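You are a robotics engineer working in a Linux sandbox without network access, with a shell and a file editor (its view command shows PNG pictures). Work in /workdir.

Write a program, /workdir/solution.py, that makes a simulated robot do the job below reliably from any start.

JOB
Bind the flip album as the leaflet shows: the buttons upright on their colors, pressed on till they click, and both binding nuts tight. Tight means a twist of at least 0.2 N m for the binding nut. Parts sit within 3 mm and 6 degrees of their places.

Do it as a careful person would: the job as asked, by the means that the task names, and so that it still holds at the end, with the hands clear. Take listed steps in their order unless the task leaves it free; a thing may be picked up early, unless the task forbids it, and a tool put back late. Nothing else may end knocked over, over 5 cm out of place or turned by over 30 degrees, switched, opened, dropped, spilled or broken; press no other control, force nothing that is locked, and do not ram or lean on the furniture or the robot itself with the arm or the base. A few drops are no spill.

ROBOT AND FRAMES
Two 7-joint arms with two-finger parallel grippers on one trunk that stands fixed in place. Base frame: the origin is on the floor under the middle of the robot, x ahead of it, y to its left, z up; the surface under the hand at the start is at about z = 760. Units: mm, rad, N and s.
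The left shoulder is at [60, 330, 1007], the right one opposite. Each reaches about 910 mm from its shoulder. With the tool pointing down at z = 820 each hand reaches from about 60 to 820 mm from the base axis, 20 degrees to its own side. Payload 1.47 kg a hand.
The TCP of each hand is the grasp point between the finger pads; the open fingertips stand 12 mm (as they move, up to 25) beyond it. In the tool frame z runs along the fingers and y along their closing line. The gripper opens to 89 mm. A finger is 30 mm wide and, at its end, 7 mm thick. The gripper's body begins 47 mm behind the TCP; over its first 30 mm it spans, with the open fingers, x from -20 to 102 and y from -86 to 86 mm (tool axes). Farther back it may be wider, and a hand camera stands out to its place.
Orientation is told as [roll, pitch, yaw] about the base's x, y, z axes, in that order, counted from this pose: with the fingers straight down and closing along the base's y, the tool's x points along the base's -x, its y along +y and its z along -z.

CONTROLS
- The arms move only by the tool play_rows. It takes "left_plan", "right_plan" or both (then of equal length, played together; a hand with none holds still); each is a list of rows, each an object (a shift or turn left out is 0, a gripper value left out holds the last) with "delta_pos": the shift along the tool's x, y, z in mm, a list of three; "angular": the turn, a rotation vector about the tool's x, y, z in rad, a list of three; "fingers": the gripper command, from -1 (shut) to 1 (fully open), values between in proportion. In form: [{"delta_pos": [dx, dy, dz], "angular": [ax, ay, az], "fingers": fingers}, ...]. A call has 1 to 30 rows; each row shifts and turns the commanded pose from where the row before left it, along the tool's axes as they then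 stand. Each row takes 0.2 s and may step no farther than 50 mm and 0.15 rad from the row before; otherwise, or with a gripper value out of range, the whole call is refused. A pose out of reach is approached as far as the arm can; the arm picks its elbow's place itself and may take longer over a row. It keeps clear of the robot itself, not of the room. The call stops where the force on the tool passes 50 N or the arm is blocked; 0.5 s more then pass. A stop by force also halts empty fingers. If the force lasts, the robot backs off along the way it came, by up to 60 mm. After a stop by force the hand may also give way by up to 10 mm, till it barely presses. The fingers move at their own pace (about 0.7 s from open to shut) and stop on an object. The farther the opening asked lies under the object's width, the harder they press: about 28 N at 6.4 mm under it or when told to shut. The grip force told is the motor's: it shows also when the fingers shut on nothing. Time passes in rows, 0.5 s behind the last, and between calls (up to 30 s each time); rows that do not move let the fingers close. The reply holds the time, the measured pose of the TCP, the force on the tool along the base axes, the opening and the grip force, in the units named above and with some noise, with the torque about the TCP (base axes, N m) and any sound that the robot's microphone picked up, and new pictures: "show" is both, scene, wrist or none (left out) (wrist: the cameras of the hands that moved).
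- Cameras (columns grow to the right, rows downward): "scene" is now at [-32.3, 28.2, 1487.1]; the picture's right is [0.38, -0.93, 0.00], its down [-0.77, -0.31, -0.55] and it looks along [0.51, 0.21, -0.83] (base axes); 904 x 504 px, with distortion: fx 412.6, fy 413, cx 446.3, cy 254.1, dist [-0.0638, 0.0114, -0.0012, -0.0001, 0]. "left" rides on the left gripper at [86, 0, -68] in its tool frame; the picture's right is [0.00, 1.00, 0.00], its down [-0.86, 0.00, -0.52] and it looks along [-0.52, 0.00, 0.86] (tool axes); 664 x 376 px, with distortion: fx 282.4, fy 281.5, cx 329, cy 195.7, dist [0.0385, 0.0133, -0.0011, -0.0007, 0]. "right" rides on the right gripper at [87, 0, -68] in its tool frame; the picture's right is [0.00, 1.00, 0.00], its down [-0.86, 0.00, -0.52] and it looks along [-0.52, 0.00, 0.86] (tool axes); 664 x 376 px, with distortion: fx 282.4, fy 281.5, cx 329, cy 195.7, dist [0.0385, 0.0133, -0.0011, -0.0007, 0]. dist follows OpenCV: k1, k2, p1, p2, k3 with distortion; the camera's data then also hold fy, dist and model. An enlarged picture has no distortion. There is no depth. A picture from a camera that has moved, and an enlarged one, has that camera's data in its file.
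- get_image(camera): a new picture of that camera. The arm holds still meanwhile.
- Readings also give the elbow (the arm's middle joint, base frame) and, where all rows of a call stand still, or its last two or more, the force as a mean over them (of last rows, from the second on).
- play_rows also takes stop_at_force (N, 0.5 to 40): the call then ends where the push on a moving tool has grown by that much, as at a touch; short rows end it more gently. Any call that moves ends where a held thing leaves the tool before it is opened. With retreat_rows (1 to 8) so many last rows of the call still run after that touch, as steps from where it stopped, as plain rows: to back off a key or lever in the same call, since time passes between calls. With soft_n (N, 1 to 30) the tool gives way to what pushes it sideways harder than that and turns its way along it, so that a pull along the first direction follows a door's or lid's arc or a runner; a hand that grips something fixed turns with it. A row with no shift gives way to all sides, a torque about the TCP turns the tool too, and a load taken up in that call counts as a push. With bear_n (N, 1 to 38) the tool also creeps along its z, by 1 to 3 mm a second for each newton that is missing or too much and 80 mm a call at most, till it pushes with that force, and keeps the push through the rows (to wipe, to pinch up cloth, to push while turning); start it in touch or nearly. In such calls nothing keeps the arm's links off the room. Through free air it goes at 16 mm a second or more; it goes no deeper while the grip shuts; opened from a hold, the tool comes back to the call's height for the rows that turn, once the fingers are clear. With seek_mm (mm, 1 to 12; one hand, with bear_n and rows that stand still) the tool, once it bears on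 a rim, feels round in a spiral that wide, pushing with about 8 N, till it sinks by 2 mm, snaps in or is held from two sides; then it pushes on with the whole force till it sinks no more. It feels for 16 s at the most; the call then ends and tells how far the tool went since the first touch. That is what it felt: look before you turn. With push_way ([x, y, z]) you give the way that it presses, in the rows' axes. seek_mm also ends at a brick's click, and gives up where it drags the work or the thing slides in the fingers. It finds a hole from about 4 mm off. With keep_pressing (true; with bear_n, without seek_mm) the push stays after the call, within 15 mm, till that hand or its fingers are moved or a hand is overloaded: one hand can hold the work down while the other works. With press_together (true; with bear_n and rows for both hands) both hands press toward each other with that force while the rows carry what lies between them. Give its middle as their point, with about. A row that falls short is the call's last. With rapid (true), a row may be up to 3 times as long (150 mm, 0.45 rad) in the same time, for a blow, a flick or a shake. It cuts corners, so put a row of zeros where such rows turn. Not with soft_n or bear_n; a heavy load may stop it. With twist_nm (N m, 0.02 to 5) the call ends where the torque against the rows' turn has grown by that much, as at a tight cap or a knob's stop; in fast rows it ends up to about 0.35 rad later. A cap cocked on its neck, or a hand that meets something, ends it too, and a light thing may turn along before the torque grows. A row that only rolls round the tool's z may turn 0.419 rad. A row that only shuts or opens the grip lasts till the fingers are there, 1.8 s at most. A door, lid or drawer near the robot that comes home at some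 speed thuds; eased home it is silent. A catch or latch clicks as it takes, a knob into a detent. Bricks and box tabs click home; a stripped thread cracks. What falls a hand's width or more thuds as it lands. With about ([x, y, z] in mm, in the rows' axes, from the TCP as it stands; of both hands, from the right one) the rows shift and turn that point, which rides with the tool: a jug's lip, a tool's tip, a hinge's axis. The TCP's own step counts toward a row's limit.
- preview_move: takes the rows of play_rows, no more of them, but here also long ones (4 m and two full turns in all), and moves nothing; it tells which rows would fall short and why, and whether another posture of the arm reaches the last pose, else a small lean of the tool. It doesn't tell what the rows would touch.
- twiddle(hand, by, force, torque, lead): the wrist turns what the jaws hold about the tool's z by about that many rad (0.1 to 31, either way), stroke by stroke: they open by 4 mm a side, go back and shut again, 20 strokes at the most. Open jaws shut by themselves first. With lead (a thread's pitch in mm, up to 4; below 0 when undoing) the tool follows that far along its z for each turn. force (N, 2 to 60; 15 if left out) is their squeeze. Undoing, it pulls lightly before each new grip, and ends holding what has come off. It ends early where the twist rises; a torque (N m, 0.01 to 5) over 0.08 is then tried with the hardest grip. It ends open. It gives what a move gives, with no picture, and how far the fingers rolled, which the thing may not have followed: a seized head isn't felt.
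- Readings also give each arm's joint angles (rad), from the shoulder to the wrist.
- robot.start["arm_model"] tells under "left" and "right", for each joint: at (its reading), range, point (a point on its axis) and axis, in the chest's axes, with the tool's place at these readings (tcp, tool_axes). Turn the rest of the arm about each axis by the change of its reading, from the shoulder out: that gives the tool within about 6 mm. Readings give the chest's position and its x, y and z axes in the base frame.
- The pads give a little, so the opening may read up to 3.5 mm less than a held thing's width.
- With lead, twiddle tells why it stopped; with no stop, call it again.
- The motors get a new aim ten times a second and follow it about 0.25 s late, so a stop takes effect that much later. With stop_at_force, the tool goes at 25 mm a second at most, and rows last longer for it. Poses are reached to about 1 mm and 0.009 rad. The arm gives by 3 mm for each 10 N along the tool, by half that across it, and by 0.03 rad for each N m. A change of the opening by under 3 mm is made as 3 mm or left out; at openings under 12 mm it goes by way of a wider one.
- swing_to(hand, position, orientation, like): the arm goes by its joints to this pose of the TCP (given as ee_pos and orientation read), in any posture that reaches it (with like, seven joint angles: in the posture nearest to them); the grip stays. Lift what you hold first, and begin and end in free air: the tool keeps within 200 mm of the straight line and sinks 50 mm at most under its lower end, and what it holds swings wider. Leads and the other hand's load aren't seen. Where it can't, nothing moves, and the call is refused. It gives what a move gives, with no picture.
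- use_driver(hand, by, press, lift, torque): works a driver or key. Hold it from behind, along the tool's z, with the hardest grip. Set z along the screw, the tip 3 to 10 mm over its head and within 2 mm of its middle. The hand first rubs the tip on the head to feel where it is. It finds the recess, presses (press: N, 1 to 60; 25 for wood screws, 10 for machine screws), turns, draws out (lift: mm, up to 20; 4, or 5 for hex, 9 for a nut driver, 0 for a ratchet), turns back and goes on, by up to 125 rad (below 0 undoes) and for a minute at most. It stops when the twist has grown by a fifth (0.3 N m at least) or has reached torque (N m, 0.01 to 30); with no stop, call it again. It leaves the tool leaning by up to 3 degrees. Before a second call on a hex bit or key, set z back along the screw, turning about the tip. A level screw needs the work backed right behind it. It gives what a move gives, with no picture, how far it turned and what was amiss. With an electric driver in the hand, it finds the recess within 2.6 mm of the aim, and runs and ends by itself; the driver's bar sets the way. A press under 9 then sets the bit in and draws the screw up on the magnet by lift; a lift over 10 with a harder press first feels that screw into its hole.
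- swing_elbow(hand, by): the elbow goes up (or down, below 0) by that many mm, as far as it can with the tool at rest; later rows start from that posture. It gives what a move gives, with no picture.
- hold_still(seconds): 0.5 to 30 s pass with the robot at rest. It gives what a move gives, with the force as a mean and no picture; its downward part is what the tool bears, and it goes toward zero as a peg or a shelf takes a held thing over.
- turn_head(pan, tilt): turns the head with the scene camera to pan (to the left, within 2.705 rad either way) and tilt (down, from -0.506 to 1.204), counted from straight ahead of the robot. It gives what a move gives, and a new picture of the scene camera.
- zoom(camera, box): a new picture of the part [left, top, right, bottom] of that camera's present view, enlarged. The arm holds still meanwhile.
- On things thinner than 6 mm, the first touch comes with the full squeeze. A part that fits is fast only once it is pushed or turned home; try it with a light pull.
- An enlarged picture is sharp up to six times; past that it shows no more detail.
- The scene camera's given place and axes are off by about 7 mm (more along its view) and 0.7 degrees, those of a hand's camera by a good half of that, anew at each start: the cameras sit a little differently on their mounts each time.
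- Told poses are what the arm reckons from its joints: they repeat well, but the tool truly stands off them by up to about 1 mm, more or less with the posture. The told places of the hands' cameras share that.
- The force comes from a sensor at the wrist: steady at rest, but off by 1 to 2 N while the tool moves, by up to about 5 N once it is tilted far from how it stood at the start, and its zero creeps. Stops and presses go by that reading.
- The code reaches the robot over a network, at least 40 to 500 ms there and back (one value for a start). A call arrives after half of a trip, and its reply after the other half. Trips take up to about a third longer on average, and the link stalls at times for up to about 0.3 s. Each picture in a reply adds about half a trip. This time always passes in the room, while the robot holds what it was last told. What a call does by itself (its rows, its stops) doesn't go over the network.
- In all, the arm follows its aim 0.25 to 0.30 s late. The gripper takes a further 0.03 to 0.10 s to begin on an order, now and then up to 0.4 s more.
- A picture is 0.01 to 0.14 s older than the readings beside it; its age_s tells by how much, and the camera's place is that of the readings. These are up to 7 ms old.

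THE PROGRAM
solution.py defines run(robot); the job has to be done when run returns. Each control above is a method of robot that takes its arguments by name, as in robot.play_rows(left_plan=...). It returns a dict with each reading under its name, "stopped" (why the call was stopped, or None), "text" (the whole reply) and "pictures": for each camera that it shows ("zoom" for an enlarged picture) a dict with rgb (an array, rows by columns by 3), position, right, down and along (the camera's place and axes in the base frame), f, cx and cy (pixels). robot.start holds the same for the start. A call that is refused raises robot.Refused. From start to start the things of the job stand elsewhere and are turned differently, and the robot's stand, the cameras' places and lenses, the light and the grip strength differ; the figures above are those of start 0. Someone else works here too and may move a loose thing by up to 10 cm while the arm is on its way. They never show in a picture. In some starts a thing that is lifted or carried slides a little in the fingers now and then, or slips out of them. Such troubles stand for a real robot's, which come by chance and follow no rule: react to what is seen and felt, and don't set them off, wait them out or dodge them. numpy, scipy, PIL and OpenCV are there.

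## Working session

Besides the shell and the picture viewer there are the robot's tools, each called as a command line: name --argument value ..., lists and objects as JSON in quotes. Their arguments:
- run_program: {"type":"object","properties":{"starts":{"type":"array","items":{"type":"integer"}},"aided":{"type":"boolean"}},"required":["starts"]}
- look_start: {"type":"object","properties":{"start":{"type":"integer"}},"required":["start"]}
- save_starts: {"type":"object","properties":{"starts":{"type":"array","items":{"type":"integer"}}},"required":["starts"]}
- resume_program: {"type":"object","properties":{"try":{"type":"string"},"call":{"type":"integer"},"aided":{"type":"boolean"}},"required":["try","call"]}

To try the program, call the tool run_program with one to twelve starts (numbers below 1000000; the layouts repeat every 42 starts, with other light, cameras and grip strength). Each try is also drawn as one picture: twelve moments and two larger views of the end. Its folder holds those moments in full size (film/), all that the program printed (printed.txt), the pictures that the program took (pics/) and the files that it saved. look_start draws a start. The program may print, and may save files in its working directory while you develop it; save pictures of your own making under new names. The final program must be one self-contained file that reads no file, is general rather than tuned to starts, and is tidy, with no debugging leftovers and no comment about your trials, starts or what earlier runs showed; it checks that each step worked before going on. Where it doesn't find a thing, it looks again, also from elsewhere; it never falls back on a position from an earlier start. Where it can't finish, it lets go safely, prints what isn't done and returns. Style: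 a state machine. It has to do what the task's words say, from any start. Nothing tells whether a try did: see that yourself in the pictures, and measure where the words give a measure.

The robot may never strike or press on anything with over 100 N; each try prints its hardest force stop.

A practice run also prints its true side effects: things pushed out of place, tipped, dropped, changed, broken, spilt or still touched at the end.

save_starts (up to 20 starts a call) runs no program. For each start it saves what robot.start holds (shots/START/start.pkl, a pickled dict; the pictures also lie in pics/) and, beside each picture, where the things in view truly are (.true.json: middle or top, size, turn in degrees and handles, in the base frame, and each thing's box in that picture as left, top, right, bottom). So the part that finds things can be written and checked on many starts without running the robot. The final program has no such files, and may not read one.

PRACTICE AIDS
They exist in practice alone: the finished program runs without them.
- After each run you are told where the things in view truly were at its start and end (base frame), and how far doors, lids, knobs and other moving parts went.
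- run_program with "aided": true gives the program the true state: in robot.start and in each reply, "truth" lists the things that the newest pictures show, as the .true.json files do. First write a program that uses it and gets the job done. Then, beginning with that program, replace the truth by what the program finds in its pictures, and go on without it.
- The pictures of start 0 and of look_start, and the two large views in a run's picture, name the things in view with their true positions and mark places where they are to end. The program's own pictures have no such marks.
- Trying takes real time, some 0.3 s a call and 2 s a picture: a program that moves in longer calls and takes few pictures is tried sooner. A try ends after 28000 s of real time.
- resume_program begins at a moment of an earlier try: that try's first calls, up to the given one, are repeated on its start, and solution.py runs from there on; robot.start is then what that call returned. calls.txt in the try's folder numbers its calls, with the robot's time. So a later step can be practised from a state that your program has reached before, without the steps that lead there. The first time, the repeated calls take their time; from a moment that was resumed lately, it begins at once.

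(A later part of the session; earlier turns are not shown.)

```bash
cd /workdir; cat src/30_parts* src/35_bench*
```

```text
# ---------------------------------------------------------------- the kinds of parts
# A part's frame lies in the middle of its top face, with x toward the posts once it is in the album.
# Colours are shares of red and green (red, green and blue add up to 3) next to those of the board's wood,
# in dim and in bright light.

# A way to hold a part: the point between the pads, the tool's headings, the part's width there, how far
# the fingertips may go beyond that point, how far the tool may stand off it sideways, and a penalty.
Hold = namedtuple('Hold', 'centre headings width depths offsets cost')
ACROSS = (np.pi / 2, -np.pi / 2)
ALL_ROUND, HALF_ROUND = np.radians(np.arange(0, 360, 15)), np.radians(np.arange(0, 180, 3))
FINE_SWINGS = np.linspace(-0.28, 0.28, 15)


class Kind:
    round = False
    period = 2 * np.pi          # the turn after which it looks the same
    seat_turns = (0.0,)         # the turns at which it may go into the album
    leans = ring(0.14, 4)       # how it may lie when it doesn't lie level
    swings = (0, -0.15, 0.15, -0.3, 0.3)  # and how it may turn between the fingers
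    seat_tilt = 0.2             # how far the tool may lean when it puts it in place
    seat_margin = 0             # the room that the fingers need there,
    seat_drop = MOST_DROP       # and how far over its place they may let go of it
    leeway = 2.2                # how far off its place's height it may show
    least_score = 0.68
    spread = (2, 2, 3, 0.12, 0.12, 0.1)  # how far a fit may shift and turn it
    riser = holes = np.zeros((0, 3))

    def middle(self, T):
        return moved(T, (0, 0, -self.depth / 2))

    def unlike(self, colour):
        return np.min([np.linalg.norm(colour - shade, axis=-1) for shade in self.shades], axis=0)

    def heights(self, seat):
        """How far over its seat it meets what it goes onto, and how far over it it comes to rest."""
        return POST_HEIGHT + self.depth - seat[2, 3], 0.0

    def yaws(self, within):
        """The turns to try when its yaw is known to within so much."""
        pitch = min(0.2, self.period / 3) if self.round else 0.035
        return np.arange(-min(within, self.period / 2), min(within, self.period / 2), pitch) + pitch / 2


class Sheet(Kind):
    """A page or the front cover."""
    spread, swings = (2, 2, 3, 0.05, 0.05, 0.03), FINE_SWINGS
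    holes = lattice([POST_X], [-POST_Y, POST_Y], [0])

    def __init__(self, name, shades, depth, marks, reliefs, holds=()):
        self.name, self.shades, self.depth = name, shades, depth
        self.edges = joined(box(0, 0, 0, 29, 60), *(arc(*hole, 3.42) for hole in self.holes), marks)
        self.body = np.vstack([block(0, 0, 29, 60, 0, -depth), *reliefs])
        self.riser = block(0, 0, 14, 45, -depth)
        self.holds = [Hold((0, 0, -depth), ACROSS, 58, (3.5, 2), (0, -15, 15, -28, 28), 0),
                      Hold((0, 0, -depth), ACROSS, 58, (-0.3,), (0, -15, 15, -28, 28), MAKESHIFT), *holds]

    def outline(self, eye):
        return self.edges


def page(name, *shades):
    return Sheet(name, shades, 1.8, joined(box(-9, -28, 0, 16, 26), box(-9, -28, 6, 10.6, 20.6, 1.0)),
                 [block(-9, -28, 12, 22, 6), cylinder(-9.5, 27, 17, 6), block(-11, 27, 12, 22, 6)],
                 [Hold((-9, -22, 3), ACROSS, 21.2, (2.5, 1.5), (0,), 1.5)])


class Spacer(Kind):
    name, depth, period, seat_turns = 'spacer', 6.0, np.pi, (0.0, np.pi)
    least_score, spread, swings = 0.75, (2, 2, 3, 0.05, 0.008, 0.03), FINE_SWINGS
    body, holes = block(0, 0, 7, 56, 0, -6), lattice([0], [-POST_Y, POST_Y], [0])
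    riser = np.vstack([block(0, s * 30, 22, 4, -6) for s in (-1, 1)])
    holds = [Hold((0, 0, -3), ACROSS, 14, (2.6, 1.6), (0, -8, 8), 0),
             Hold((0, 0, -3), ACROSS, 14, (2.6, 1.6, 0.6), (0, -16, 16, -30, 30), MAKESHIFT)]

    def outline(self, eye):
        return joined(box(0, 0, 0, 7, 56, 1.0, 1.5, eye, 6.0), *(arc(*hole, 3.45, pitch=0.6) for hole in self.holes))


class Washer(Kind):
    name, round, radius, depth, seat_turns = 'washer', True, 8.5, 3.6, ALL_ROUND
    leans, seat_margin, least_score = ring(0.3, 4), 4, 0.6
    shades = ((0.92, 0.97), (0.8, 0.93))
    body = cylinder(0, 0, 8.5, 0, -3.6)
    riser = np.vstack([cylinder(0, 0, 5.5, -3.6), cylinder(0, 0, 2.5, 4)])
    holds = [Hold((0, 0, -2), ALL_ROUND, 17, (4, 3), (0, -8, 8), 0),
             Hold((0, 0, -2), ALL_ROUND, 17, (1.3,), (0, -8, 8), MAKESHIFT)]

    def yaws(self, within):
        return (0.0,)

    def outline(self, eye):
        return joined(drum(eye, 8.5, -0.74, -3.4), arc(0, 0, -0.74, 8.5, *facing(eye, 0, 0, 8.5)),
                      arc(0, 0, 0, 3.42, pitch=0.6))


class Button(Kind):
    round, radius, depth = True, 11.0, 10.0
    leans, seat_tilt, seat_margin, seat_drop, least_score = ring(0.5, 4), 0.1, 2, -1, 0.7
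    body = cylinder(0, 0, 11, 0, -10)
    holds = [Hold((0, 0, -5), ACROSS, 22, (3, 1.5, 0), (0, -8, 8), 0),
             Hold((0, 0, -5), ALL_ROUND, 22, (3, 1.5, 0), (0, -8, 8), 0.4),
             Hold((0, 0, -5), ALL_ROUND, 22, (1.5, 0), (-12, 12), MAKESHIFT),
             Hold((0, 0, -5), ALL_ROUND, 22, (-1.3,), (0, -8, 8), MAKESHIFT + 1)]

    def __init__(self, name, shades, peg_y, *icon):
        self.name, self.shades, self.peg_y = name, shades, peg_y
        self.icon = joined(*map(polygon, icon))

    def outline(self, eye):
        return joined(drum(eye, 11, -0.8, -9.6), self.icon)

    def heights(self, seat):
        return PEG_HEIGHT, PEG_HEIGHT - 0.7


class Nut(Kind):
    name, round, radius, depth, period, seat_turns = 'nut', True, 12.4, 20.8, 2 * np.pi / NUT_TEETH, ALL_ROUND
    leans, seat_tilt, seat_drop, leeway, least_score = ring(0.25, 4), 0.08, -1, 3.0, 0.66
    shades = ((1.42, 1.2), (1.3, 1.18))
    body = np.vstack([cylinder(0, 0, 12.4, 0, -8), cylinder(0, 0, 6, -8, -20.8)])
    holds = [Hold((0, 0, -4.5), ALL_ROUND, 24.8, (4.5, 2), (0, -8, 8), 0)]

    def outline(self, eye):
        toward, half = facing(eye, 0, 0, 12.4)
        return joined(knurl(0, 11.4), knurl(-1, 12.4), knurl(-8, 12.4, toward, half - 0.1))

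    def heights(self, seat):
        entry, _ = super().heights(seat)
        return entry, entry - NUT_ENTRY


BUTTONS = [
    Button('pumpkin button', ((1.6, 0.96), (1.4, 0.95), (1.2, 0.95)), 42,
           '-6.8,3.9 -6.8,1.6 -7.4,0 -6.8,-1.6 -6.8,-3.9 -5.4,-5.7 -3.7,-6.6 -1.9,-6.85 0.9,-6.4 2.3,-5.6 3.5,-4.1 '
           '3.6,-1.7 3.9,-1.1 7,-1.6 7.2,0 4,0.8 3.6,1.7 3.5,4.1 2.3,5.6 0.9,6.4 -1.9,6.85 -3.7,6.6 -5.4,5.7',
           '-0.95,-3.95 -0.95,-1.3 1.7,-2.65', '-0.95,3.95 -0.95,1.3 1.7,2.65'),
    Button('ghost button', ((0.85, 0.7), (0.95, 0.72)), 14,
           '-7.4,5.55 -7.4,-5.55 -1.5,-4.6 -0.2,-6.4 1.1,-6.9 1.7,-6.3 1.15,-4.2 4.4,-3.75 5.8,-3.1 7,-1.6 7.4,0 '
           '7,1.6 5.8,3.1 4.4,3.75 1.15,4.2 1.7,6.3 1.1,6.9 -0.2,6.4 -1.5,4.6'),
    Button('cat button', ((0.9, 1.36), (0.93, 1.27)), -14,
           '-7.4,-3.9 -6.5,-4.1 -5.9,-5.9 -2.7,-6.9 0.7,-5.5 0.5,-4 -2.8,-5 -4.9,-4.4 -5.4,-2.8 -3.6,-3.2 -1.8,-3.1 '
           '-0.3,-2.3 0.8,-1 2.4,-2.3 7.3,-2.2 5.6,0.4 5.6,3.2 7.3,5.8 2.4,5.9 0.9,4.6 -0.3,6 -2.4,6.8 -4.1,6.8 '
           '-6,6.1 -7.4,6.1'),
    Button('bat button', ((1.24, 1.22), (1.07, 1.17), (0.9, 1.1)), -42,
           '-0.25,-8.3 4.1,-4.6 1.3,-2.4 0.9,-1.2 4.2,-1 2.6,0 4.2,1 0.9,1.2 1.3,2.4 4.1,4.6 -0.25,8.3 -0.35,6.25 '
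           '-3.1,5.15 -1.85,3.45 -4.1,2.15 -3.4,0.9 -4.5,0 -3.4,-0.9 -4.1,-2.15 -1.85,-3.45 -3.1,-5.15 -0.35,-6.25')]
BACK_COVER = page('back cover', (1.16, 1.04))
SHEETS = [page('green page', (0.91, 1.37)), page('cream page', (0.9, 0.99)),
          page('purple page', (0.85, 0.68)), page('orange page', (1.63, 0.97), (1.4, 0.95)),
          Sheet('front cover', ((0.83, 0.91),), 2.6,
                joined(*(arc(PEG_X, button.peg_y, 0, FIELD_RADIUS, pitch=1.5) for button in BUTTONS)),
                [cylinder(PEG_X, button.peg_y, 2.5, PEG_HEIGHT) for button in BUTTONS])]
SPACER, WASHER, NUT = Spacer(), Washer(), Nut()

JIG = np.vstack([block(0, s * 65, 35, 4, 0.5) for s in (-1, 1)]
                + [block(r * 32, s * 58, 3, 11, 0.5) for r in (-1, 1) for s in (-1, 1)]
                + [cylinder(POST_X, s * POST_Y, 3, POST_HEIGHT) for s in (-1, 1)])


def board_outline(eye):
    return box(0, 0, 0, *BOARD_HALF, 5.0, 5.0, eye, BOARD_DEPTH)


def tip_outline(eye):
    """A post's tip: its flat top, the shoulder under its cone, and the thread down to its groove."""
    toward, half = facing(eye, 0, 0, 3)
    shoulder = np.arccos(max(-1.0, -0.6 * eye[2] / max(1.0, np.hypot(*eye[:2]))))
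    return joined(arc(0, 0, 0, 2.0, pitch=0.25), arc(0, 0, -1.7, 3, toward, shoulder, 0.6),
                  flanks(eye, 0, 0, -1.7, -THREAD_LENGTH, 2.95), arc(0, 0, -THREAD_LENGTH, 3, toward, half - 0.2, 0.5))


def field_outline(eye):
    """The rim of the coloured field round a peg."""
    return arc(0, 0, 0, FIELD_RADIUS)


Step = namedtuple('Step', 'kind seat')


def leaflet():
    """The steps of the job: each part and its place in the album's frame."""
    z = 0.0
    for sheet in SHEETS:
        yield Step(SPACER, level(POST_X, 0, z + SPACER.depth))
        z += SPACER.depth + sheet.depth
        yield Step(sheet, level(0, 0, z))
    for button in BUTTONS:
        yield Step(button, level(PEG_X, button.peg_y, z + button.depth))
    for kind in (WASHER, NUT):
        z += kind.depth
        for side in (1, -1):
            yield Step(kind, level(POST_X, side * POST_Y, z))


STEPS = list(leaflet())


# ---------------------------------------------------------------- what is known of the workplace

class Part:
    def __init__(self, kind, T):
        self.kind, self.pose = kind, T
        self.seen_by = []       # the hands that have just measured it from near by,
        self.offset = np.zeros(3)  # and how far off this pose it then showed

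    @property
    def middle(self):
        return self.kind.middle(self.pose)

    @property
    def body(self):
        return moved(self.pose, self.kind.body)


class Relief:
    """The heights of everything round the board, on a grid of 1 mm."""
    HALF = np.array([300, 640])

    def __init__(self, board, points):
        self.board, self.frame = board, np.linalg.inv(levelled(board, 0.0))
        x, y = np.ogrid[-self.HALF[0]:self.HALF[0] + 1, -self.HALF[1]:self.HALF[1] + 1]
        on_board = (np.abs(x) <= BOARD_HALF[0]) & (np.abs(y) <= BOARD_HALF[1])
        z = np.maximum(np.where(on_board, BOARD_Z, TABLE_Z), TABLE_Z + (x - WALL_X) / WALL_SLOPE).astype(np.float32)
        np.maximum.at(z, self.cells(points), points[:, 2])
        self.maps = {0: z}

    def cells(self, points):
        cells = np.clip(np.rint(moved(self.frame, points)[..., :2]).astype(int) + self.HALF, 0, 2 * self.HALF)
        return cells[..., 0], cells[..., 1]

    def heights(self, points, margin=0):
        """The greatest height within margin (whole mm) of each point."""
        if margin not in self.maps:
            self.maps[margin] = cv2.dilate(self.maps[0], cv2.getStructuringElement(cv2.MORPH_ELLIPSE, (2 * margin + 1,) * 2))
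        return self.maps[margin][self.cells(points)]

    def room(self, points, margin=0):
        """How far these points may sink before one touches."""
        return (points[..., 2] - self.heights(points, margin)).min(-1)

    def overreach(self, points):
        """How far these points stand in the wall behind the board."""
        local = moved(self.frame, points)
        return max(0.0, (local[:, 0] - WALL_X - WALL_SLOPE * (local[:, 2] - TABLE_Z)).max())


class Bench:
    def __init__(self, board):
        self.board, self.album = board, levelled(board, ALBUM_Z)
        self.risers, self.loose = [], []
        self.clutter = []       # points on other things that are in the way of the step at hand
        self.registered = False
        self.done = 0           # steps of the leaflet

    def move(self, by):
        """Moves the board with everything on it."""
        self.board, self.album = by @ self.board, by @ self.album
        for part in {*self.risers, *self.loose}:
            part.pose = by @ part.pose

    def seat(self, index=None):
        """A step's part in its place; by default that of the step at hand."""
        kind, seat = STEPS[self.done if index is None else index]
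        return Part(kind, self.album @ seat)

    def bound(self):
        return [Part(BACK_COVER, self.album), *(self.seat(index) for index in range(self.done))]

    def top_sheet(self):
        return [part for part in self.bound() if isinstance(part.kind, Sheet)][-1]

    def marks(self):
        """Where the album is measured for the step at hand: a button's field, or else the tips of the bare posts."""
        seat = self.seat()
        if seat.kind in BUTTONS:
            return [raised(seat.pose, -seat.kind.depth)]
        sides = (-1,) if self.bound()[-1].kind is NUT else (-1, 1)
        return [self.album @ level(POST_X, side * POST_Y, POST_HEIGHT) for side in sides]

    def wanted(self):
        return Counter(step.kind for step in STEPS[self.done:])

    def update(self, part, sighting):
        """Takes over a closer measurement of a loose part; the riser that it lies on goes with it."""
        T, z = sighting.part.pose, RISER_Z + part.kind.depth
        if part in self.risers and tilt_of(T) < 0.12 and abs(T[2, 3] - z) < 4:
            part.pose = sighting.view.slid(levelled(T), z)
        else:
            self.risers = [Part(riser.kind, riser.pose) if riser is part else riser for riser in self.risers]
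            part.pose = settled(sighting, self.relief(without=[part]), 4).pose
        offset = T[:3, 3] - part.pose[:3, 3]
        part.offset = offset * min(0.8, 1.5 / max(abs(offset[2]), 0.1))

    def relief(self, without=(), plus=()):
        parts = [part for part in (*self.bound(), *self.loose, *plus) if part not in without]
        return Relief(self.board, np.vstack([moved(self.album, JIG), *(part.body for part in parts), *self.clutter,
                                             *(moved(part.pose, part.kind.riser) for part in self.risers)]))
```

```bash
cd /workdir; cat src/40_survey* src/60_plan*
```

```text
# ---------------------------------------------------------------- finding the board and the parts

Sighting = namedtuple('Sighting', 'score part view')
Hint = namedtuple('Hint', 'value kind pose chart')
BOARD_SPREAD = (10, 10, 10, 0.012, 0.012, 0.02)


def find_board(view):
    """The board's pose in a wide picture, or None."""
    middle = view.slid(view.camera @ level(0, 0, 1), BOARD_Z)
    T, score = locate(view, board_outline, [level(*middle[:3, 3])], 400, np.radians(np.arange(-20, 21)),
                      BOARD_SPREAD, step=5.0)
    return T if score > 0.75 else None


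def fit_board(views, board):
    """Fits the board's rim against the dark table."""
    tones = [view.tone for view in views]
    for view in views:
        view.tone = toned(np.minimum(view.rgb, 0.25 * np.percentile(view.rgb, 85, axis=(0, 1))), 1.0)
    board, _ = refine(views, lambda _, eye: board_outline(eye), board, BOARD_SPREAD, (25, 20, 14, 10, 6, 4, 2))
    for view, tone in zip(views, tones):
        view.tone = tone
    return refine(views, lambda _, eye: board_outline(eye), board, BOARD_SPREAD, (1.5, 1.0))[0]


def measure(view, part, within, yaws, guesses=None):
    """Fits a part within so many mm of its pose and near one of these turns, and also from the other guessed
    poses. By default those are the leans at which it may lie, tried only if it doesn't fit well."""
    kind, T = part.kind, part.pose
    step = max(0.5 if kind.round else 0.8, 1.3 * view.mm_per_pixel(T[:3, 3]))
    fit = locate(view, kind.outline, [T], within, yaws, kind.spread, step)
    if not kind.round and tilt_of(T) < 0.02:
        flat = locate(view, kind.outline, [T], within, yaws, (2, 2, 0.4, 0.003, 0.003, 0.03), step)
        flat = refine([view], lambda _, eye: kind.outline(eye), flat[0], kind.spread, (0.5 * step,))
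        fit = flat if flat[1] > fit[1] - 0.02 else fit
    if guesses is None and fit[1] < kind.least_score + 0.1:
        guesses = [pose(part.middle, lean) @ level(0, 0, kind.depth / 2, yaw_of(T)) for lean in ((0, 0, 0), *kind.leans)]
    if guesses:
        other = locate(view, kind.outline, guesses, within, yaws, kind.spread, step, tries=6)
        fit = other if other[1] > fit[1] + 0.03 else fit
    in_sight = view.shows(view.project(moved(fit[0], kind.body[::7]))).mean()
    return Sighting(fit[1] * min(1.0, in_sight / 0.7), Part(kind, fit[0]), view)


def measure_load(hand):
    """The pose of the part in a hand, which may have slid or turned between the fingers; None if it doesn't show."""
    part, tool = hand.carried, hand.pose
    kind, pads = part.kind, moved(tool, (0, 0, fingertip(hand.opening) - 3))
    slips = [pose(pads + sink * tool[:3, 2], angle * tool[:3, 1]) @ pose(-pads) @ part.pose
             for sink, angle in product((-1.5, 0, 1.5, 3, 4.5), kind.swings)]
    score, seen, _ = measure(hand.view(part.body, 8), part, 7, kind.yaws(0.2 if kind.round else 0.05), slips)
    T = seen.pose
    if len(kind.holes):
        views = [hand.view(moved(T, [hole]), 8) for hole in kind.holes]
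        T, score = refine(views, lambda _, eye: kind.outline(eye), T, (1, 1, 1, 0.01, 0.004, 0.01), (1.2, 0.8, 0.5, 0.3))
    return T if score >= kind.least_score - 0.15 else None


def find_mark(hand, outline, T, within, depth=0.01):
    """Where a mark of the album shows in a close picture: within so many mm of T, and about depth off its plane."""
    view = hand.view(moved(T, outline(np.zeros(3))[0]), within)
    found, score = locate(view, outline, [T], within, (0.0,), (2, 2, depth, 0.001, 0.001, 0.001), step=0.3, tries=6)
    if score < 0.6:
        raise Setback('the album does not show clearly')
    return found[:3, 3]


def find_album(hand, bench, within):
    """The album's pose, from its marks."""
    album, marks = bench.album, bench.marks()
    if bench.seat().kind in BUTTONS:
        found = [find_mark(hand, field_outline, marks[0], min(within, 10), 0.5)]
    else:
        found = [find_mark(hand, tip_outline, mark, within) for mark in marks]
    places = moved(np.linalg.inv(album), [mark[:3, 3] for mark in marks])
    if len(found) == 2:
        eye, across = (hand.pose @ hand.mount)[:3, 3], found[1] - found[0]
        found = eye + (found - eye) * 2 * POST_Y / np.linalg.norm(across)
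        album = level(0, 0, 0, np.arctan2(-across[0], across[1]))
    album = shifted(album, (found - moved(album, places)).mean(0))
    if abs(album[2, 3] - ALBUM_Z) > 4:
        raise Setback('the album does not sit in its jig')
    return album


def find_clutter(view, bench, part):
    """Points on what lies round a part on the dark table, beside or behind the board."""
    frame, half, eye = level(*part.pose[:2, 3], CLUTTER_Z), 45, view.camera[:3, 3]
    flat, shown = view.flattened(frame, (half, half), 1.0)
    places = moved(frame, np.dstack([*np.indices(shown.shape) - half, np.zeros(shown.shape)]))
    rays = places[:, :, None] + (eye - places)[:, :, None] * span(-10, 20, 2)[:, None] / (eye[2] - CLUTTER_Z)
    bare = shown & (bench.relief().room(rays, 2) > 0) & (moved(np.linalg.inv(bench.board), places)[..., 0] > -BOARD_HALF[0])
    lit = bare & (flat.mean(2) > 0.27 * np.percentile(view.rgb.mean(2), 92))
    return places[cv2.morphologyEx(lit.astype(np.uint8), cv2.MORPH_OPEN, np.ones((3, 3))) > 0]


def settled(sighting, relief, within):
    """The part slid along the line of sight till it rests on something, if that is within so many mm."""
    _, part, view = sighting
    T = part.pose
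    if tilt_of(T) < 0.05:
        T = levelled(T)
    shifts = sorted(np.arange(-within, within + 0.1, 0.25), key=abs)
    body = part.kind.body[::7] * (0.9, 0.9, 1)
    for U in (view.slid(T, T[2, 3] + shift) for shift in shifts):
        if abs(relief.room(moved(U, body))) <= 0.15:
            return Part(part.kind, U)
    return Part(part.kind, T)


class Chart:
    """What one view shows of a stretch of the workplace, seen from above in the plane of the parts' tops."""
    STEP = 1.25

    def __init__(self, view, relief, middle, half):
        self.view, self.relief = view, relief
        self.frame = relief.board @ level(*middle, 11)
        self.eye = moved(np.linalg.inv(self.frame), view.camera[:3, 3])
        flat, self.shown = view.flattened(self.frame, half, self.STEP)
        self.field = edge_field(flat, self.shown)
        bare, shown = view.flattened(relief.board, np.array(BOARD_HALF) - 5, 4.0)
        self.wood = np.median(bare[shown] if shown.any() else flat.reshape(-1, 3), axis=0) + 4
        self.colour, self.light = self.coloured(flat)
        cells = np.moveaxis(np.indices(self.shown.shape), 0, -1) - np.array(self.shown.shape) // 2
        self.places = moved(self.frame, np.dstack([cells * self.STEP, np.zeros(self.shown.shape)]))
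        self.open = self.shown & (middle[0] + cells[..., 0] * self.STEP < WALL_X)

    def coloured(self, rgb):
        share = (rgb + 4.0) / self.wood
        return share[..., :2] / share.mean(-1, keepdims=True), share.mean(-1)

    def cover(self, part):
        """Leaves what this part hides out of the search for colours."""
        hull = cv2.convexHull(self.view.project(part.body[::7]).astype(np.int32))
        mask = cv2.fillConvexPoly(np.zeros_like(self.view.hidden), hull, 1)
        self.open &= cv2.remap(mask, self.view.project(self.places).astype(np.float32), None, cv2.INTER_NEAREST) == 0

    def matches(self, outline, yaws, count, gap, bonus=0.0):
        score, yaw = match(self.field, self.STEP, outline, yaws, self.eye)
        return [(value, self.frame @ level(x, y, 0, yaw[cell]))
                for value, x, y, cell in peaks((score + bonus) * self.open, self.STEP, gap, count) if value > 0.25]

    def sheet_hints(self):
        for value, T in self.matches(lambda _: box(0, 0, 0, 29, 60), HALF_ROUND, 5, 40):
            bands = [self.view.flattened(T @ level(s * POST_X, 0, 0), (6, 30), 2.0)[0] for s in (-1, 1)]
            colours = [self.coloured(np.median(band, axis=(0, 1)))[0] for band in bands]
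            for kind in {min([BACK_COVER, *SHEETS], key=lambda kind: kind.unlike(colour)) for colour in colours}:
                yield Hint(value - min(map(kind.unlike, colours)), kind, T, self)

    def hints(self, kind):
        if kind is SPACER:
            for value, T in self.matches(SPACER.outline, HALF_ROUND, 8, 12):
                strip = self.view.flattened(T, (3, 50), 2.0)[0]
                if self.coloured(np.percentile(strip, 75, axis=(0, 1)))[1] < 0.6:
                    yield Hint(value, kind, T, self)
            return
        alike = np.exp(-(kind.unlike(self.colour) / 0.13) ** 2) * (self.light > 0.12) * self.open
        disc = cv2.getStructuringElement(cv2.MORPH_ELLIPSE, (2 * round(kind.radius / self.STEP) + 1,) * 2)
        share = cv2.filter2D(alike.astype(np.float32), -1, disc / disc.sum())
        rim = lambda eye: drum(eye, kind.radius, 0, -min(kind.depth, 9))
        for value, T in self.matches(rim, (0.0,), 4, 22, 0.6 * share):
            if value > 0.6:
                yield Hint(value, kind, T, self)

    def fitted(self, kind, T):
        """Fits a part whose top shows at T; it is taken to lie on what the line of sight meets first."""
        for z in np.arange(ALBUM_Z + POST_HEIGHT, TABLE_Z, -1.0):
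            top = self.view.slid(T, z + kind.depth)
            if np.median(self.relief.heights(moved(top, ring(4, 6)))) >= z:
                break
        if kind.round:
            return measure(self.view, Part(kind, top), 7, kind.yaws(np.pi))
        flips = np.arange(0, kind.period, np.pi)
        return measure(self.view, Part(kind, top), 4, np.add.outer(flips, kind.yaws(0.05)).ravel())


def same_place(a, b):
    """Whether two parts lie so that they can only be one and the same thing."""
    return (a.kind.round == b.kind.round and isinstance(a.kind, Sheet) == isinstance(b.kind, Sheet)
            and np.linalg.norm(a.middle[:2] - b.middle[:2]) < (14 if a.kind.round else 10)
            and abs(a.middle[2] - b.middle[2]) < 20)


def confirmed(hints, wanted, known):
    """Follows up the hints, best first, till the wanted parts are found for sure. Known parts are passed by."""
    fits, kept = [], []
    for hint in sorted(hints, key=lambda hint: -hint.value):
        kind = hint.kind
        sure = [s for s in kept if s.part.kind is kind and s.score >= kind.least_score + 0.1]
        tried = [other for other, _ in fits if other.kind is kind]
        if len(sure) >= wanted[kind] or len(tried) >= wanted[kind] + 5 or any(apart(hint.pose, o.pose) < 8 for o in tried):
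            continue
        fits.append((hint, hint.chart.fitted(kind, hint.pose)))
        kept = []
        for _, sighting in sorted(fits, key=lambda fit: fit[0].kind.least_score - fit[1].score - 0.4 * fit[0].value):
            part, others = sighting.part, [s.part for s in kept]
            if (sighting.score >= part.kind.least_score and sum(o.kind is part.kind for o in others) < wanted[part.kind]
                    and not any(same_place(part, other) for other in others + known)):
                kept.append(sighting)
    return kept


def sightings(charts, wanted, known):
    """The wanted parts (so many of each kind) that the charts show, apart from the known ones."""
    hints = [hint for chart in charts if set(wanted) & set(SHEETS) for hint in chart.sheet_hints()]
    hints += [hint for chart in charts if SPACER in wanted for hint in chart.hints(SPACER)]
    found = confirmed(hints, wanted, known)
    for chart, part in product(charts, known + [sighting.part for sighting in found]):
        if part.kind is not SHEETS[-1]:
            chart.cover(part)
    return found + confirmed([hint for chart, kind in product(charts, wanted) if kind.round
                              for hint in chart.hints(kind)], wanted, known)


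# ---------------------------------------------------------------- planning

Grasp = namedtuple('Grasp', 'hand tool width gap')    # the tool's pose is in the part's frame
Plan = namedtuple('Plan', 'part grasp goal binds')    # binds: the goal is the part's place in the album
PITCHES = (0, *(sign * pitch for pitch in (0.08, 0.18, 0.3, 0.45, 0.6, 0.75) for sign in (1, -1)))
APPROACHES = ((12, 3, 0.0), (6, 1, 1.5))              # the opening over the width, the room round it, a penalty


@lru_cache(None)
def grips(kind):
    """All ways to hold a kind of part: the tool's poses in the part's frame, the widths and the penalties."""
    ways = [(level(*hold.centre, turn) @ DOWN @ pose(turn=(0, pitch, 0)) @ level(offset, 0, depth - fingertip(hold.width)),
             hold.width, hold.cost + 1.5 * abs(pitch) + 0.3 * (hold.depths[0] - depth) + abs(offset) / 16)
            for hold in kind.holds
            for turn, pitch, depth, offset in product(hold.headings, PITCHES, hold.depths, hold.offsets)]
    return [np.array(column) for column in zip(*ways)]


def tool_tilt(tools):
    return np.arccos(np.clip(-tools[..., 2, 2], -1, 1))


class Planner:
    """Finds ways to move one part. The first of the hands is preferred; so are closing lines other than
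    the shunned ones."""

    def __init__(self, bench, hands, shunned, part, ignoring=()):
        self.bench, self.hands, self.shunned, self.part = bench, hands, shunned, part
        self.relief = bench.relief(without=[part, *ignoring])

    def room(self, grasp, T, gap, margin):
        """How far the gripper stays over everything when it holds the part at T."""
        tool = T @ grasp.tool
        if not (grasp.hand.reaches(tool) and grasp.hand.reaches(raised(tool, 60))):
            return -np.inf
        return self.relief.room(moved(tool, gripper_body(grasp.width, grasp.width + gap)), margin)

    def grasps(self, T, makeshift, most_pitch=np.inf):
        """The proper or the makeshift grasps by which the part can be picked up at T, best first."""
        tools, widths, costs = grips(self.part.kind)
        placed = T @ tools
        usable = np.flatnonzero(((costs >= MAKESHIFT) == makeshift) & (tool_tilt(tools) <= most_pitch + 0.001)
                                & (tool_tilt(placed) <= MOST_TOOL_TILT))
        costs = costs + 2.5 * tool_tilt(placed) + sum(1.5 * (np.abs(placed[:, :3, 1] @ line) > 0.9) for line in self.shunned)
        totals = costs[usable, None, None] + np.array([0, 0.5])[:, None] + [cost for _, _, cost in APPROACHES]
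        for k, hand, approach in zip(*np.unravel_index(np.argsort(totals, axis=None, kind='stable'), totals.shape)):
            gap, margin, _ = APPROACHES[approach]
            grasp = Grasp(self.hands[hand], tools[usable[k]], widths[usable[k]], gap)
            if self.room(grasp, T, gap, margin) >= 0.2:
                yield grasp

    def fits(self, grasp, seat):
        """Whether the part, held like that, can be brought to this pose in the album."""
        kind = self.part.kind
        return self.room(grasp, seat, 1, kind.seat_margin) >= -kind.seat_drop

    def direct(self, T, makeshift=False):
        """A plan that takes the part from T straight into the album."""
        kind = self.part.kind
        seats = [self.bench.seat().pose @ level(0, 0, 0, turn) for turn in kind.seat_turns]
        for grasp in self.grasps(T, makeshift, kind.seat_tilt):
            best_roll = MAX_ROLL if kind is NUT else grasp.hand.roll(T @ grasp.tool) / 2
            for seat in sorted(seats, key=lambda seat: abs(grasp.hand.roll(seat @ grasp.tool) - best_roll)):
                if self.fits(grasp, seat):
                    return Plan(self.part, grasp, seat, True)
        return None

    def free_spots(self):
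        """Level poses on the bare board: the roomy ones first, and of those the ones near the album."""
        kind, board = self.part.kind, self.bench.board
        body, spots = kind.body[::23], []
        for x, y, _ in lattice(span(-90, 90, 10), span(-360, 360, 15), [0]):
            for turn in ALL_ROUND[::2]:
                spot = level(x, y, kind.depth, turn)
                if np.all(np.abs(moved(spot, body)[:, :2]) < np.array(BOARD_HALF) - 20):
                    margins = [m for m in (8, 20, 30) if self.relief.room(moved(board @ spot, body), m) > -0.5]
                    if margins:
                        spots.append((np.hypot(x, y) - 6 * margins[-1], board @ spot))
                    elif kind.round:
                        break
        return [spot for _, spot in sorted(spots, key=lambda spot: spot[0])]

    def relay(self, grasps, onward=True):
        """A plan that sets the part down on a free spot; with onward, on one from where it can be bound."""
        grasps = [*islice((grasp for grasp in grasps if MOST_DROP + self.part.kind.depth + moved(
            grasp.tool, gripper_body(grasp.width, grasp.width + RELEASE))[:, 2].min() > 0.1), 12)]
        verdicts = {}
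        for grasp, (index, spot) in product(grasps, enumerate(self.free_spots() if grasps else [])):
            room = self.room(grasp, spot, RELEASE, 4)
            if room >= -MOST_DROP and abs(grasp.hand.roll(spot @ grasp.tool)) < 2:
                if onward and index not in verdicts and len(verdicts) < 40:
                    verdicts[index] = self.direct(spot) or self.part.kind.depth < 4 and self.direct(spot, True)
                if not onward or verdicts.get(index):
                    return Plan(self.part, grasp, raised(spot, max(0, -room)), False)
        return None


def viewpoints(hand, relief, target, first_heading, distance):
    """Poses from which a hand's camera has a clear view of a point, best first."""
    outward = np.cross((0, 0, 1), hand.shoulder - target)
    for tilt, turn in product((0, 0.2, 0.4, 0.6), sorted(wrapped(ALL_ROUND), key=abs)):
        tool = tool_at(target, first_heading + turn, tilt * outward / np.linalg.norm(outward)) @ level(-20, 0, -distance)
        sight = np.linspace(target, (tool @ hand.mount)[:3, 3], 80)[6:]
        if (hand.reaches(tool) and relief.room(sight, 3) > 0
                and relief.room(moved(tool, gripper_body(LOOKING_OPENING, LOOKING_OPENING)), 8) >= CLEARANCE):
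            yield tool
```

```bash
cd /workdir; cat src/50_hand*
```

```text
# ---------------------------------------------------------------- the robot

def fingertip(opening):
    """How far the fingertips stand beyond the TCP."""
    return np.sqrt(55 ** 2 - (opening / 2 - 9) ** 2) - 30.04


def finger_command(opening):
    return float(np.clip(2 * opening / FULL_OPENING - 1, -1, 1))


def finger_outline(opening):
    """The fingers' edges that the hand camera sees, in the tool frame."""
    z, edges = fingertip(opening) - 0.18 * ((opening - 20) / 69) ** 2, []
    for s in (-1, 1):
        y = s * (opening / 2 + 0.06)
        edges += [line((14.6, y + s * 2.5, z - 0.33), (14.6, y + s * 6, z - 0.33), 0.5),
                  line((16, y + s * 6.85, z - 3), (16, y + s * 6.85, z - 13), 0.7),
                  line((-11, y, z - 0.53), (11, y, z - 0.53), 1.0),
                  line((-14.86, y, z - 6), (-14.86, y, z - 32), 1.0),
                  line((7.66, y + s * 13.87, z - 5.19), (7.66, y + s * 13.87, z - 14.19), 0.7),
                  line((7.66, y + s * 8, z - 3.19), (7.66, y + s * 10.5, z - 3.19), 0.4)]
    return joined(*edges)


@lru_cache(None)
def gripper_body(width, opening):
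    """Points on the gripper's underside, in the tool frame, as it goes from opening to width."""
    z, inner, outer = fingertip(width), width / 2, opening / 2
    side = np.vstack([
        lattice(span(-15.5, 15.5, 2.5), span(inner + 0.5, outer + 6.8, 2.5), [z]),
        lattice([-15.5, 15.5], [inner + 0.5, outer + 6.8], span(z - 4, z - 40, 4)),
        lattice(span(-8, 8, 4), [outer + 10.5, outer + 14], [z - 5]),
        *(lattice(span(-15, 15, 5), span(outer + near, outer + far, 5), [z - rise])
          for near, far, rise in ((0, 20, 41), (20, 32, 50), (32, 53, 60)))])
    return np.vstack([side, side * (1, -1, 1), lattice(span(-28, 28, 6), span(-54, 54, 6), [-47]),
                      lattice(span(30, 104, 6), span(-30, 30, 6), [-55]),
                      lattice([-50, 50, 104], [-50, 50], [-100])])


def tool_at(place, yaw, lean=(0, 0, 0)):
    return pose(place, lean) @ level(0, 0, 0, yaw) @ DOWN


def heading(tool):
    return yaw_of(tool @ DOWN)


def screwing(tool, axis, by, step):
    """The tool's poses as it turns a nut down an upright post through this point."""
    return [pose(axis - UP * turn * THREAD_PITCH / (2 * np.pi), (0, 0, -turn)) @ pose(-axis) @ tool
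            for turn in span(0, by, step)[1:]]


class Link:
    """The robot's controls; keeps the latest readings and the sounds heard."""

    def __init__(self, robot):
        self.robot, self.now = robot, dict(robot.start)
        self.lenses = dict(robot.start['pictures'])
        self.heard = ''

    def call(self, control, **arguments):
        try:
            reply = getattr(self.robot, control)(**arguments)
        except self.robot.Refused as refusal:
            raise Setback(f'{control} was refused: {refusal}') from refusal
        self.now.update(reply)
        self.heard += str(reply.get('heard') or '')
        return reply

    def zoom(self, camera, camera_pose, points):
        """An enlarged picture of the part of a camera's view that holds these points."""
        lens = self.lenses[camera]
        size = np.array(lens['rgb'].shape[1::-1])
        d = moved(np.linalg.inv(camera_pose), points)
        ray = np.clip(d[:, :2] / np.maximum(d[:, 2:], 1.0), -1.5, 1.5)
        uv = ray * (1 + lens['dist'][0] * (ray * ray).sum(1, keepdims=True)) * lens['f'] + (lens['cx'], lens['cy'])
        extent = size * np.clip((np.ptp(uv, axis=0) / size).max(), 1 / 6, 1)
        corner = np.clip((uv.min(0) + uv.max(0) - extent) / 2, 0, size - extent)
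        return self.call('zoom', camera=camera, box=[int(v) for v in (*corner, *(corner + extent))])['pictures']['zoom']


Load = namedtuple('Load', 'kind pose width')  # a held part, with its pose in the tool frame


class Hand:
    """One arm with its gripper and camera."""

    def __init__(self, link, name):
        self.link, self.name = link, name
        self.side = 1 if name == 'left' else -1
        self.shoulder = SHOULDER * (1, self.side, 1)
        self.mount = pose(CAMERA_PLACE, (0, -CAMERA_TILT, 0)) @ level(0, 0, 0, np.pi / 2)
        self.calibrated = False
        self.aim = self.pose    # where the tool should stand, given what it was last told
        self.load, self.lost = None, False

    def reading(self, name):
        return self.link.now[f'{self.name}_{name}']

    @property
    def pose(self):
        return pose(self.reading('ee_pos'), Rotation.from_euler('xyz', self.reading('orientation')).as_rotvec()) @ DOWN

    @property
    def opening(self):
        return self.reading('gripper_width')

    @property
    def force(self):
        return np.array(self.reading('ft_force'))

    @property
    def push(self):
        return self.force[2]

    @property
    def twist(self):
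        return self.reading('torque')[2]

    @property
    def wound(self):
        """Whether the shoulder has turned round toward the end of its range."""
        return abs(self.reading('joint angles')[0]) > 2

    @property
    def carried(self):
        return Part(self.load.kind, self.pose @ self.load.pose)

    def body(self, opening=None):
        """Points on the gripper, as it goes to that opening, and on its load, in the tool frame."""
        points = gripper_body(*sorted((round(self.opening), round(opening or self.opening))))
        return np.vstack([points, moved(self.load.pose, self.load.kind.body[::5])]) if self.load else points

    def fingertips(self):
        """Points on the ends of the fingers."""
        points = self.body()
        return moved(self.pose, points[points[:, 2] > points[:, 2].max() - 1])

    def bearing(self, tool):
        wrist = moved(tool, (0, 0, -WRIST_LENGTH)) - self.shoulder
        return np.arctan2(wrist[1], wrist[0])

    def roll(self, tool):
        """Where the last joint stands in its range at this pose, counted like the yaw."""
        return wrapped(heading(tool) + np.pi - self.bearing(tool))

    def present_roll(self):
        joint = self.side * self.reading('joint angles')[6]
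        return joint + wrapped(self.roll(self.pose) - joint)

    def reaches(self, tool):
        wrist = (moved(tool, (0, 0, -WRIST_LENGTH)) - self.shoulder) @ tool[:3, :3]
        return (np.hypot(np.hypot(*wrist[:2]) - SHOULDER_OFFSET, wrist[2]) <= ARM_LENGTH
                and abs(self.roll(tool)) <= MAX_ROLL)

    def rest_pose(self):
        place = PARK * (1, self.side, 1)
        return tool_at(place, np.clip(self.present_roll(), -2, 2) - np.pi + self.bearing(tool_at(place, 0)))

    def way(self, goal, step):
        """Poses on the straight way to goal; the hand turns the way round that its last joint allows."""
        start = self.aim
        turn = wrapped(heading(goal) - heading(start))
        if abs(turn) > 0.3:
            turn = self.roll(goal) - self.present_roll() + wrapped(self.bearing(goal) - self.bearing(start))
        shift, lean = goal[:3, 3] - start[:3, 3], lean_of(start @ DOWN)
        tip = lean_of(goal @ DOWN) - lean
        n = int(max(np.linalg.norm(shift) / step, (abs(turn) + np.linalg.norm(tip)) / 0.14)) + 1
        return [tool_at(start[:3, 3] + t * shift, heading(start) + t * turn, lean + t * tip)
                for t in np.arange(1, n + 1) / n]

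    def play(self, poses, opening=None, **limit):
        """Moves through the poses, or up to a limit of the force; returns whether it met that."""
        rows, last = [], self.aim
        for goal in poses:
            jump = goal[:3, 3] - last[:3, 3]
            for share in np.linspace(1, 0, int(np.linalg.norm(jump) / 45) + 2)[1:]:
                reached = shifted(goal, -share * jump)
                step, last = np.linalg.inv(last) @ reached, reached
                rows.append({'delta_pos': step[:3, 3].tolist(), 'angular': turn_of(step).tolist()})
        if opening is not None:
            rows[0]['fingers'] = finger_command(opening)
        for first in range(0, len(rows), 30):
            stopped = self.link.call('play_rows', **{f'{self.name}_plan': rows[first:first + 30]}, **limit)['stopped']
            self.aim = self.pose
            if self.load and not self.holds(self.load.width):
                kind, self.load, self.lost = self.load.kind, None, True
                raise Setback(f'the {kind.name} slipped out of the fingers')
            if stopped and limit and 'force' in stopped:
                return True
            if stopped:
                raise Setback(stopped)
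        miss = np.linalg.inv(last) @ self.pose
        if np.linalg.norm(miss[:3, 3]) > 15:
            raise Setback(f'the {self.name} arm fell short')
        if np.linalg.norm(miss[:3, 3]) < 2.5 and np.linalg.norm(turn_of(miss)) < 0.02:
            self.aim = last @ pose(0.4 * miss[:3, 3], 0.3 * turn_of(miss))
        return False

    def go(self, goal, step=25.0, **limit):
        return self.play(self.way(goal, step), **limit)

    def travel(self, goal, relief, opening=None):
        """Goes over everything in the way, and ends at goal or as far over it as keeps it clear."""
        if self.reading('joint angles')[1] < LOW_ELBOW and not self.wound:
            self.link.call('swing_elbow', hand=self.name, by=200)
        body = self.body(opening)
        poses = [shifted(T, -relief.board[:3, 0] * relief.overreach(moved(T, body)))
                 for T in (self.aim, *self.way(goal, 25.0))]
        lifts = [max(0, CLEARANCE - relief.room(points, 8), LOWEST_TRAVEL - points[:, 2].min())
                 for points in (moved(T, body) for T in poses)]
        lifts = np.array(lifts) + [T[2, 3] for T in poses]
        ridge = np.minimum(np.maximum.accumulate(lifts), np.maximum.accumulate(lifts[::-1])[::-1])
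        ridge[:-1] = np.maximum(ridge[:-1], ridge[1:])
        self.play([raised(T, z - T[2, 3]) for T, z in zip(poses, ridge)], opening)

    def straighten(self):
        """Takes up the posture from which the arm reaches out best. The hand has to be at its place of rest."""
        with suppress(Setback):
            self.link.call('swing_to', hand=self.name, position=self.reading('ee_pos'),
                           orientation=self.reading('orientation'), like=[*POSTURE, self.reading('joint angles')[6]])
        self.aim = self.pose

    def approach(self, goal, up, heights, touch=TOUCH):
        """Comes down along up toward goal, righting itself at each of these heights, till it touches
        something. Returns the height at which it ends."""
        free = self.push
        for height in heights:
            ahead = (self.pose[:3, 3] - goal[:3, 3]) @ up - height
            touched = self.go(shifted(goal, height * up), np.clip(ahead / 8, 0.7, 5.0), stop_at_force=touch)
            if touched or self.push - free > touch / 2:
                break
        return (self.pose[:3, 3] - goal[:3, 3]) @ up

    def coax(self, free):
        """Presses lightly on what the load has caught on, and gives way to the side to which that pushes it,
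        till the force is back at free. Returns how far it has given way."""
        start = goal = raised(self.aim, GIVE * (self.push - free[2] - TOUCH - 1))
        for _ in range(5):
            self.go(goal, 1.0)
            force = self.force - free
            if force[2] < 1:
                break
            goal = shifted(goal, force * (1, 1, 0) * 0.6 / max(0.6, np.hypot(*force[:2])))
        return goal[:3, 3] - start[:3, 3]

    def ease(self):
        """Backs off till the hand no longer presses down."""
        for _ in range(3):
            if self.push > TOUCH:
                self.go(raised(self.aim, GIVE * (self.push - 1)))

    def grip(self, opening):
        self.link.call('play_rows', **{f'{self.name}_plan': [{'fingers': finger_command(opening)}]})

    def twiddle(self, by):
        """Turns a nut down stroke by stroke, by so many rad or till it meets its seat."""
        self.link.call('twiddle', hand=self.name, by=by, torque=0.08, lead=THREAD_PITCH)
        self.aim = self.pose

    def wrench(self, axis, width):
        """Turns a nut with the hardest grip, a little at a time, till it resists enough or turns out to run
        free. Returns the greatest twist felt."""
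        free, twists = self.twist, [0.0]
        self.grip(0)
        for tool in screwing(self.aim, axis, 1.5, 0.08) if self.holds(width) else ():
            self.play([tool])
            twists.append(self.twist - free)
            if twists[-1] > NUT_TWIST or (len(twists) > 4 and max(twists) < 0.05):
                break
        return max(twists)

    def holds(self, width):
        return width - 4 < self.opening < width + 4

    def release(self):
        """Lets go of the load, and returns it as it lies."""
        part, width = self.carried, self.load.width
        self.load = None
        self.grip(width + RELEASE)
        return part

    def sighting_poses(self, tools, points, room):
        """Those of the tool's poses at which the camera sees these points with so much room past the hand."""
        body = cKDTree(self.body())
        for tool in tools:
            ahead = moved(np.linalg.inv(tool @ self.mount), points)
            rays = moved(self.mount, np.linspace(0.3 * ahead, ahead, 40))
            if np.all(np.abs(ahead[:, :2]) < np.multiply((1.0, 0.55), ahead[:, 2:])) and body.query(rays)[0].min() > room:
                yield tool

    def view(self, points, margin):
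        """An enlarged picture of these points, with a margin round them."""
        corners = np.vstack([points + side for side in ring(margin, 8)])
        picture = self.link.zoom(self.name, self.pose @ self.mount, corners)
        return View(picture, self.pose @ self.mount)

    def view_past(self, points, margin):
        """The same of things beyond the hand: what the fingers and their load hide is left out."""
        view, y, z = self.view(points, margin), self.opening / 2, fingertip(self.opening)
        finger = np.vstack([lattice([-15.5, 16.5], [y, y + 7.5], [z, z - 50]), lattice([-8, 8], [y + 15], [z - 3, z - 50])])
        for side in (-1, 1):
            view.hide(moved(self.pose, finger * (1, side, 1)))
        if self.load:
            view.hide(self.carried.body)
        return view

    def calibrate(self):
        """Finds how the camera truly sits on the hand from the look of the fingers."""
        views = []
        for opening in (FULL_OPENING, 50, 20):
            self.grip(opening)
            outline = finger_outline(self.opening)
            views.append(self.view(moved(self.pose, outline[0]), 12))
            views[-1].outline, views[-1].camera = outline, self.mount
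        seen, score = refine(views, lambda view, _: view.outline, np.eye(4), (4, 4, 4, 0.005, 0.005, 0.005),
                             (8, 7, 6, 4, 2.5, 1.5, 0.8, 0.5))
        if score < 0.6:
            raise Setback(f'the {self.name} camera does not show its fingers clearly')
        self.mount, self.calibrated = np.linalg.inv(seen) @ self.mount, True
```

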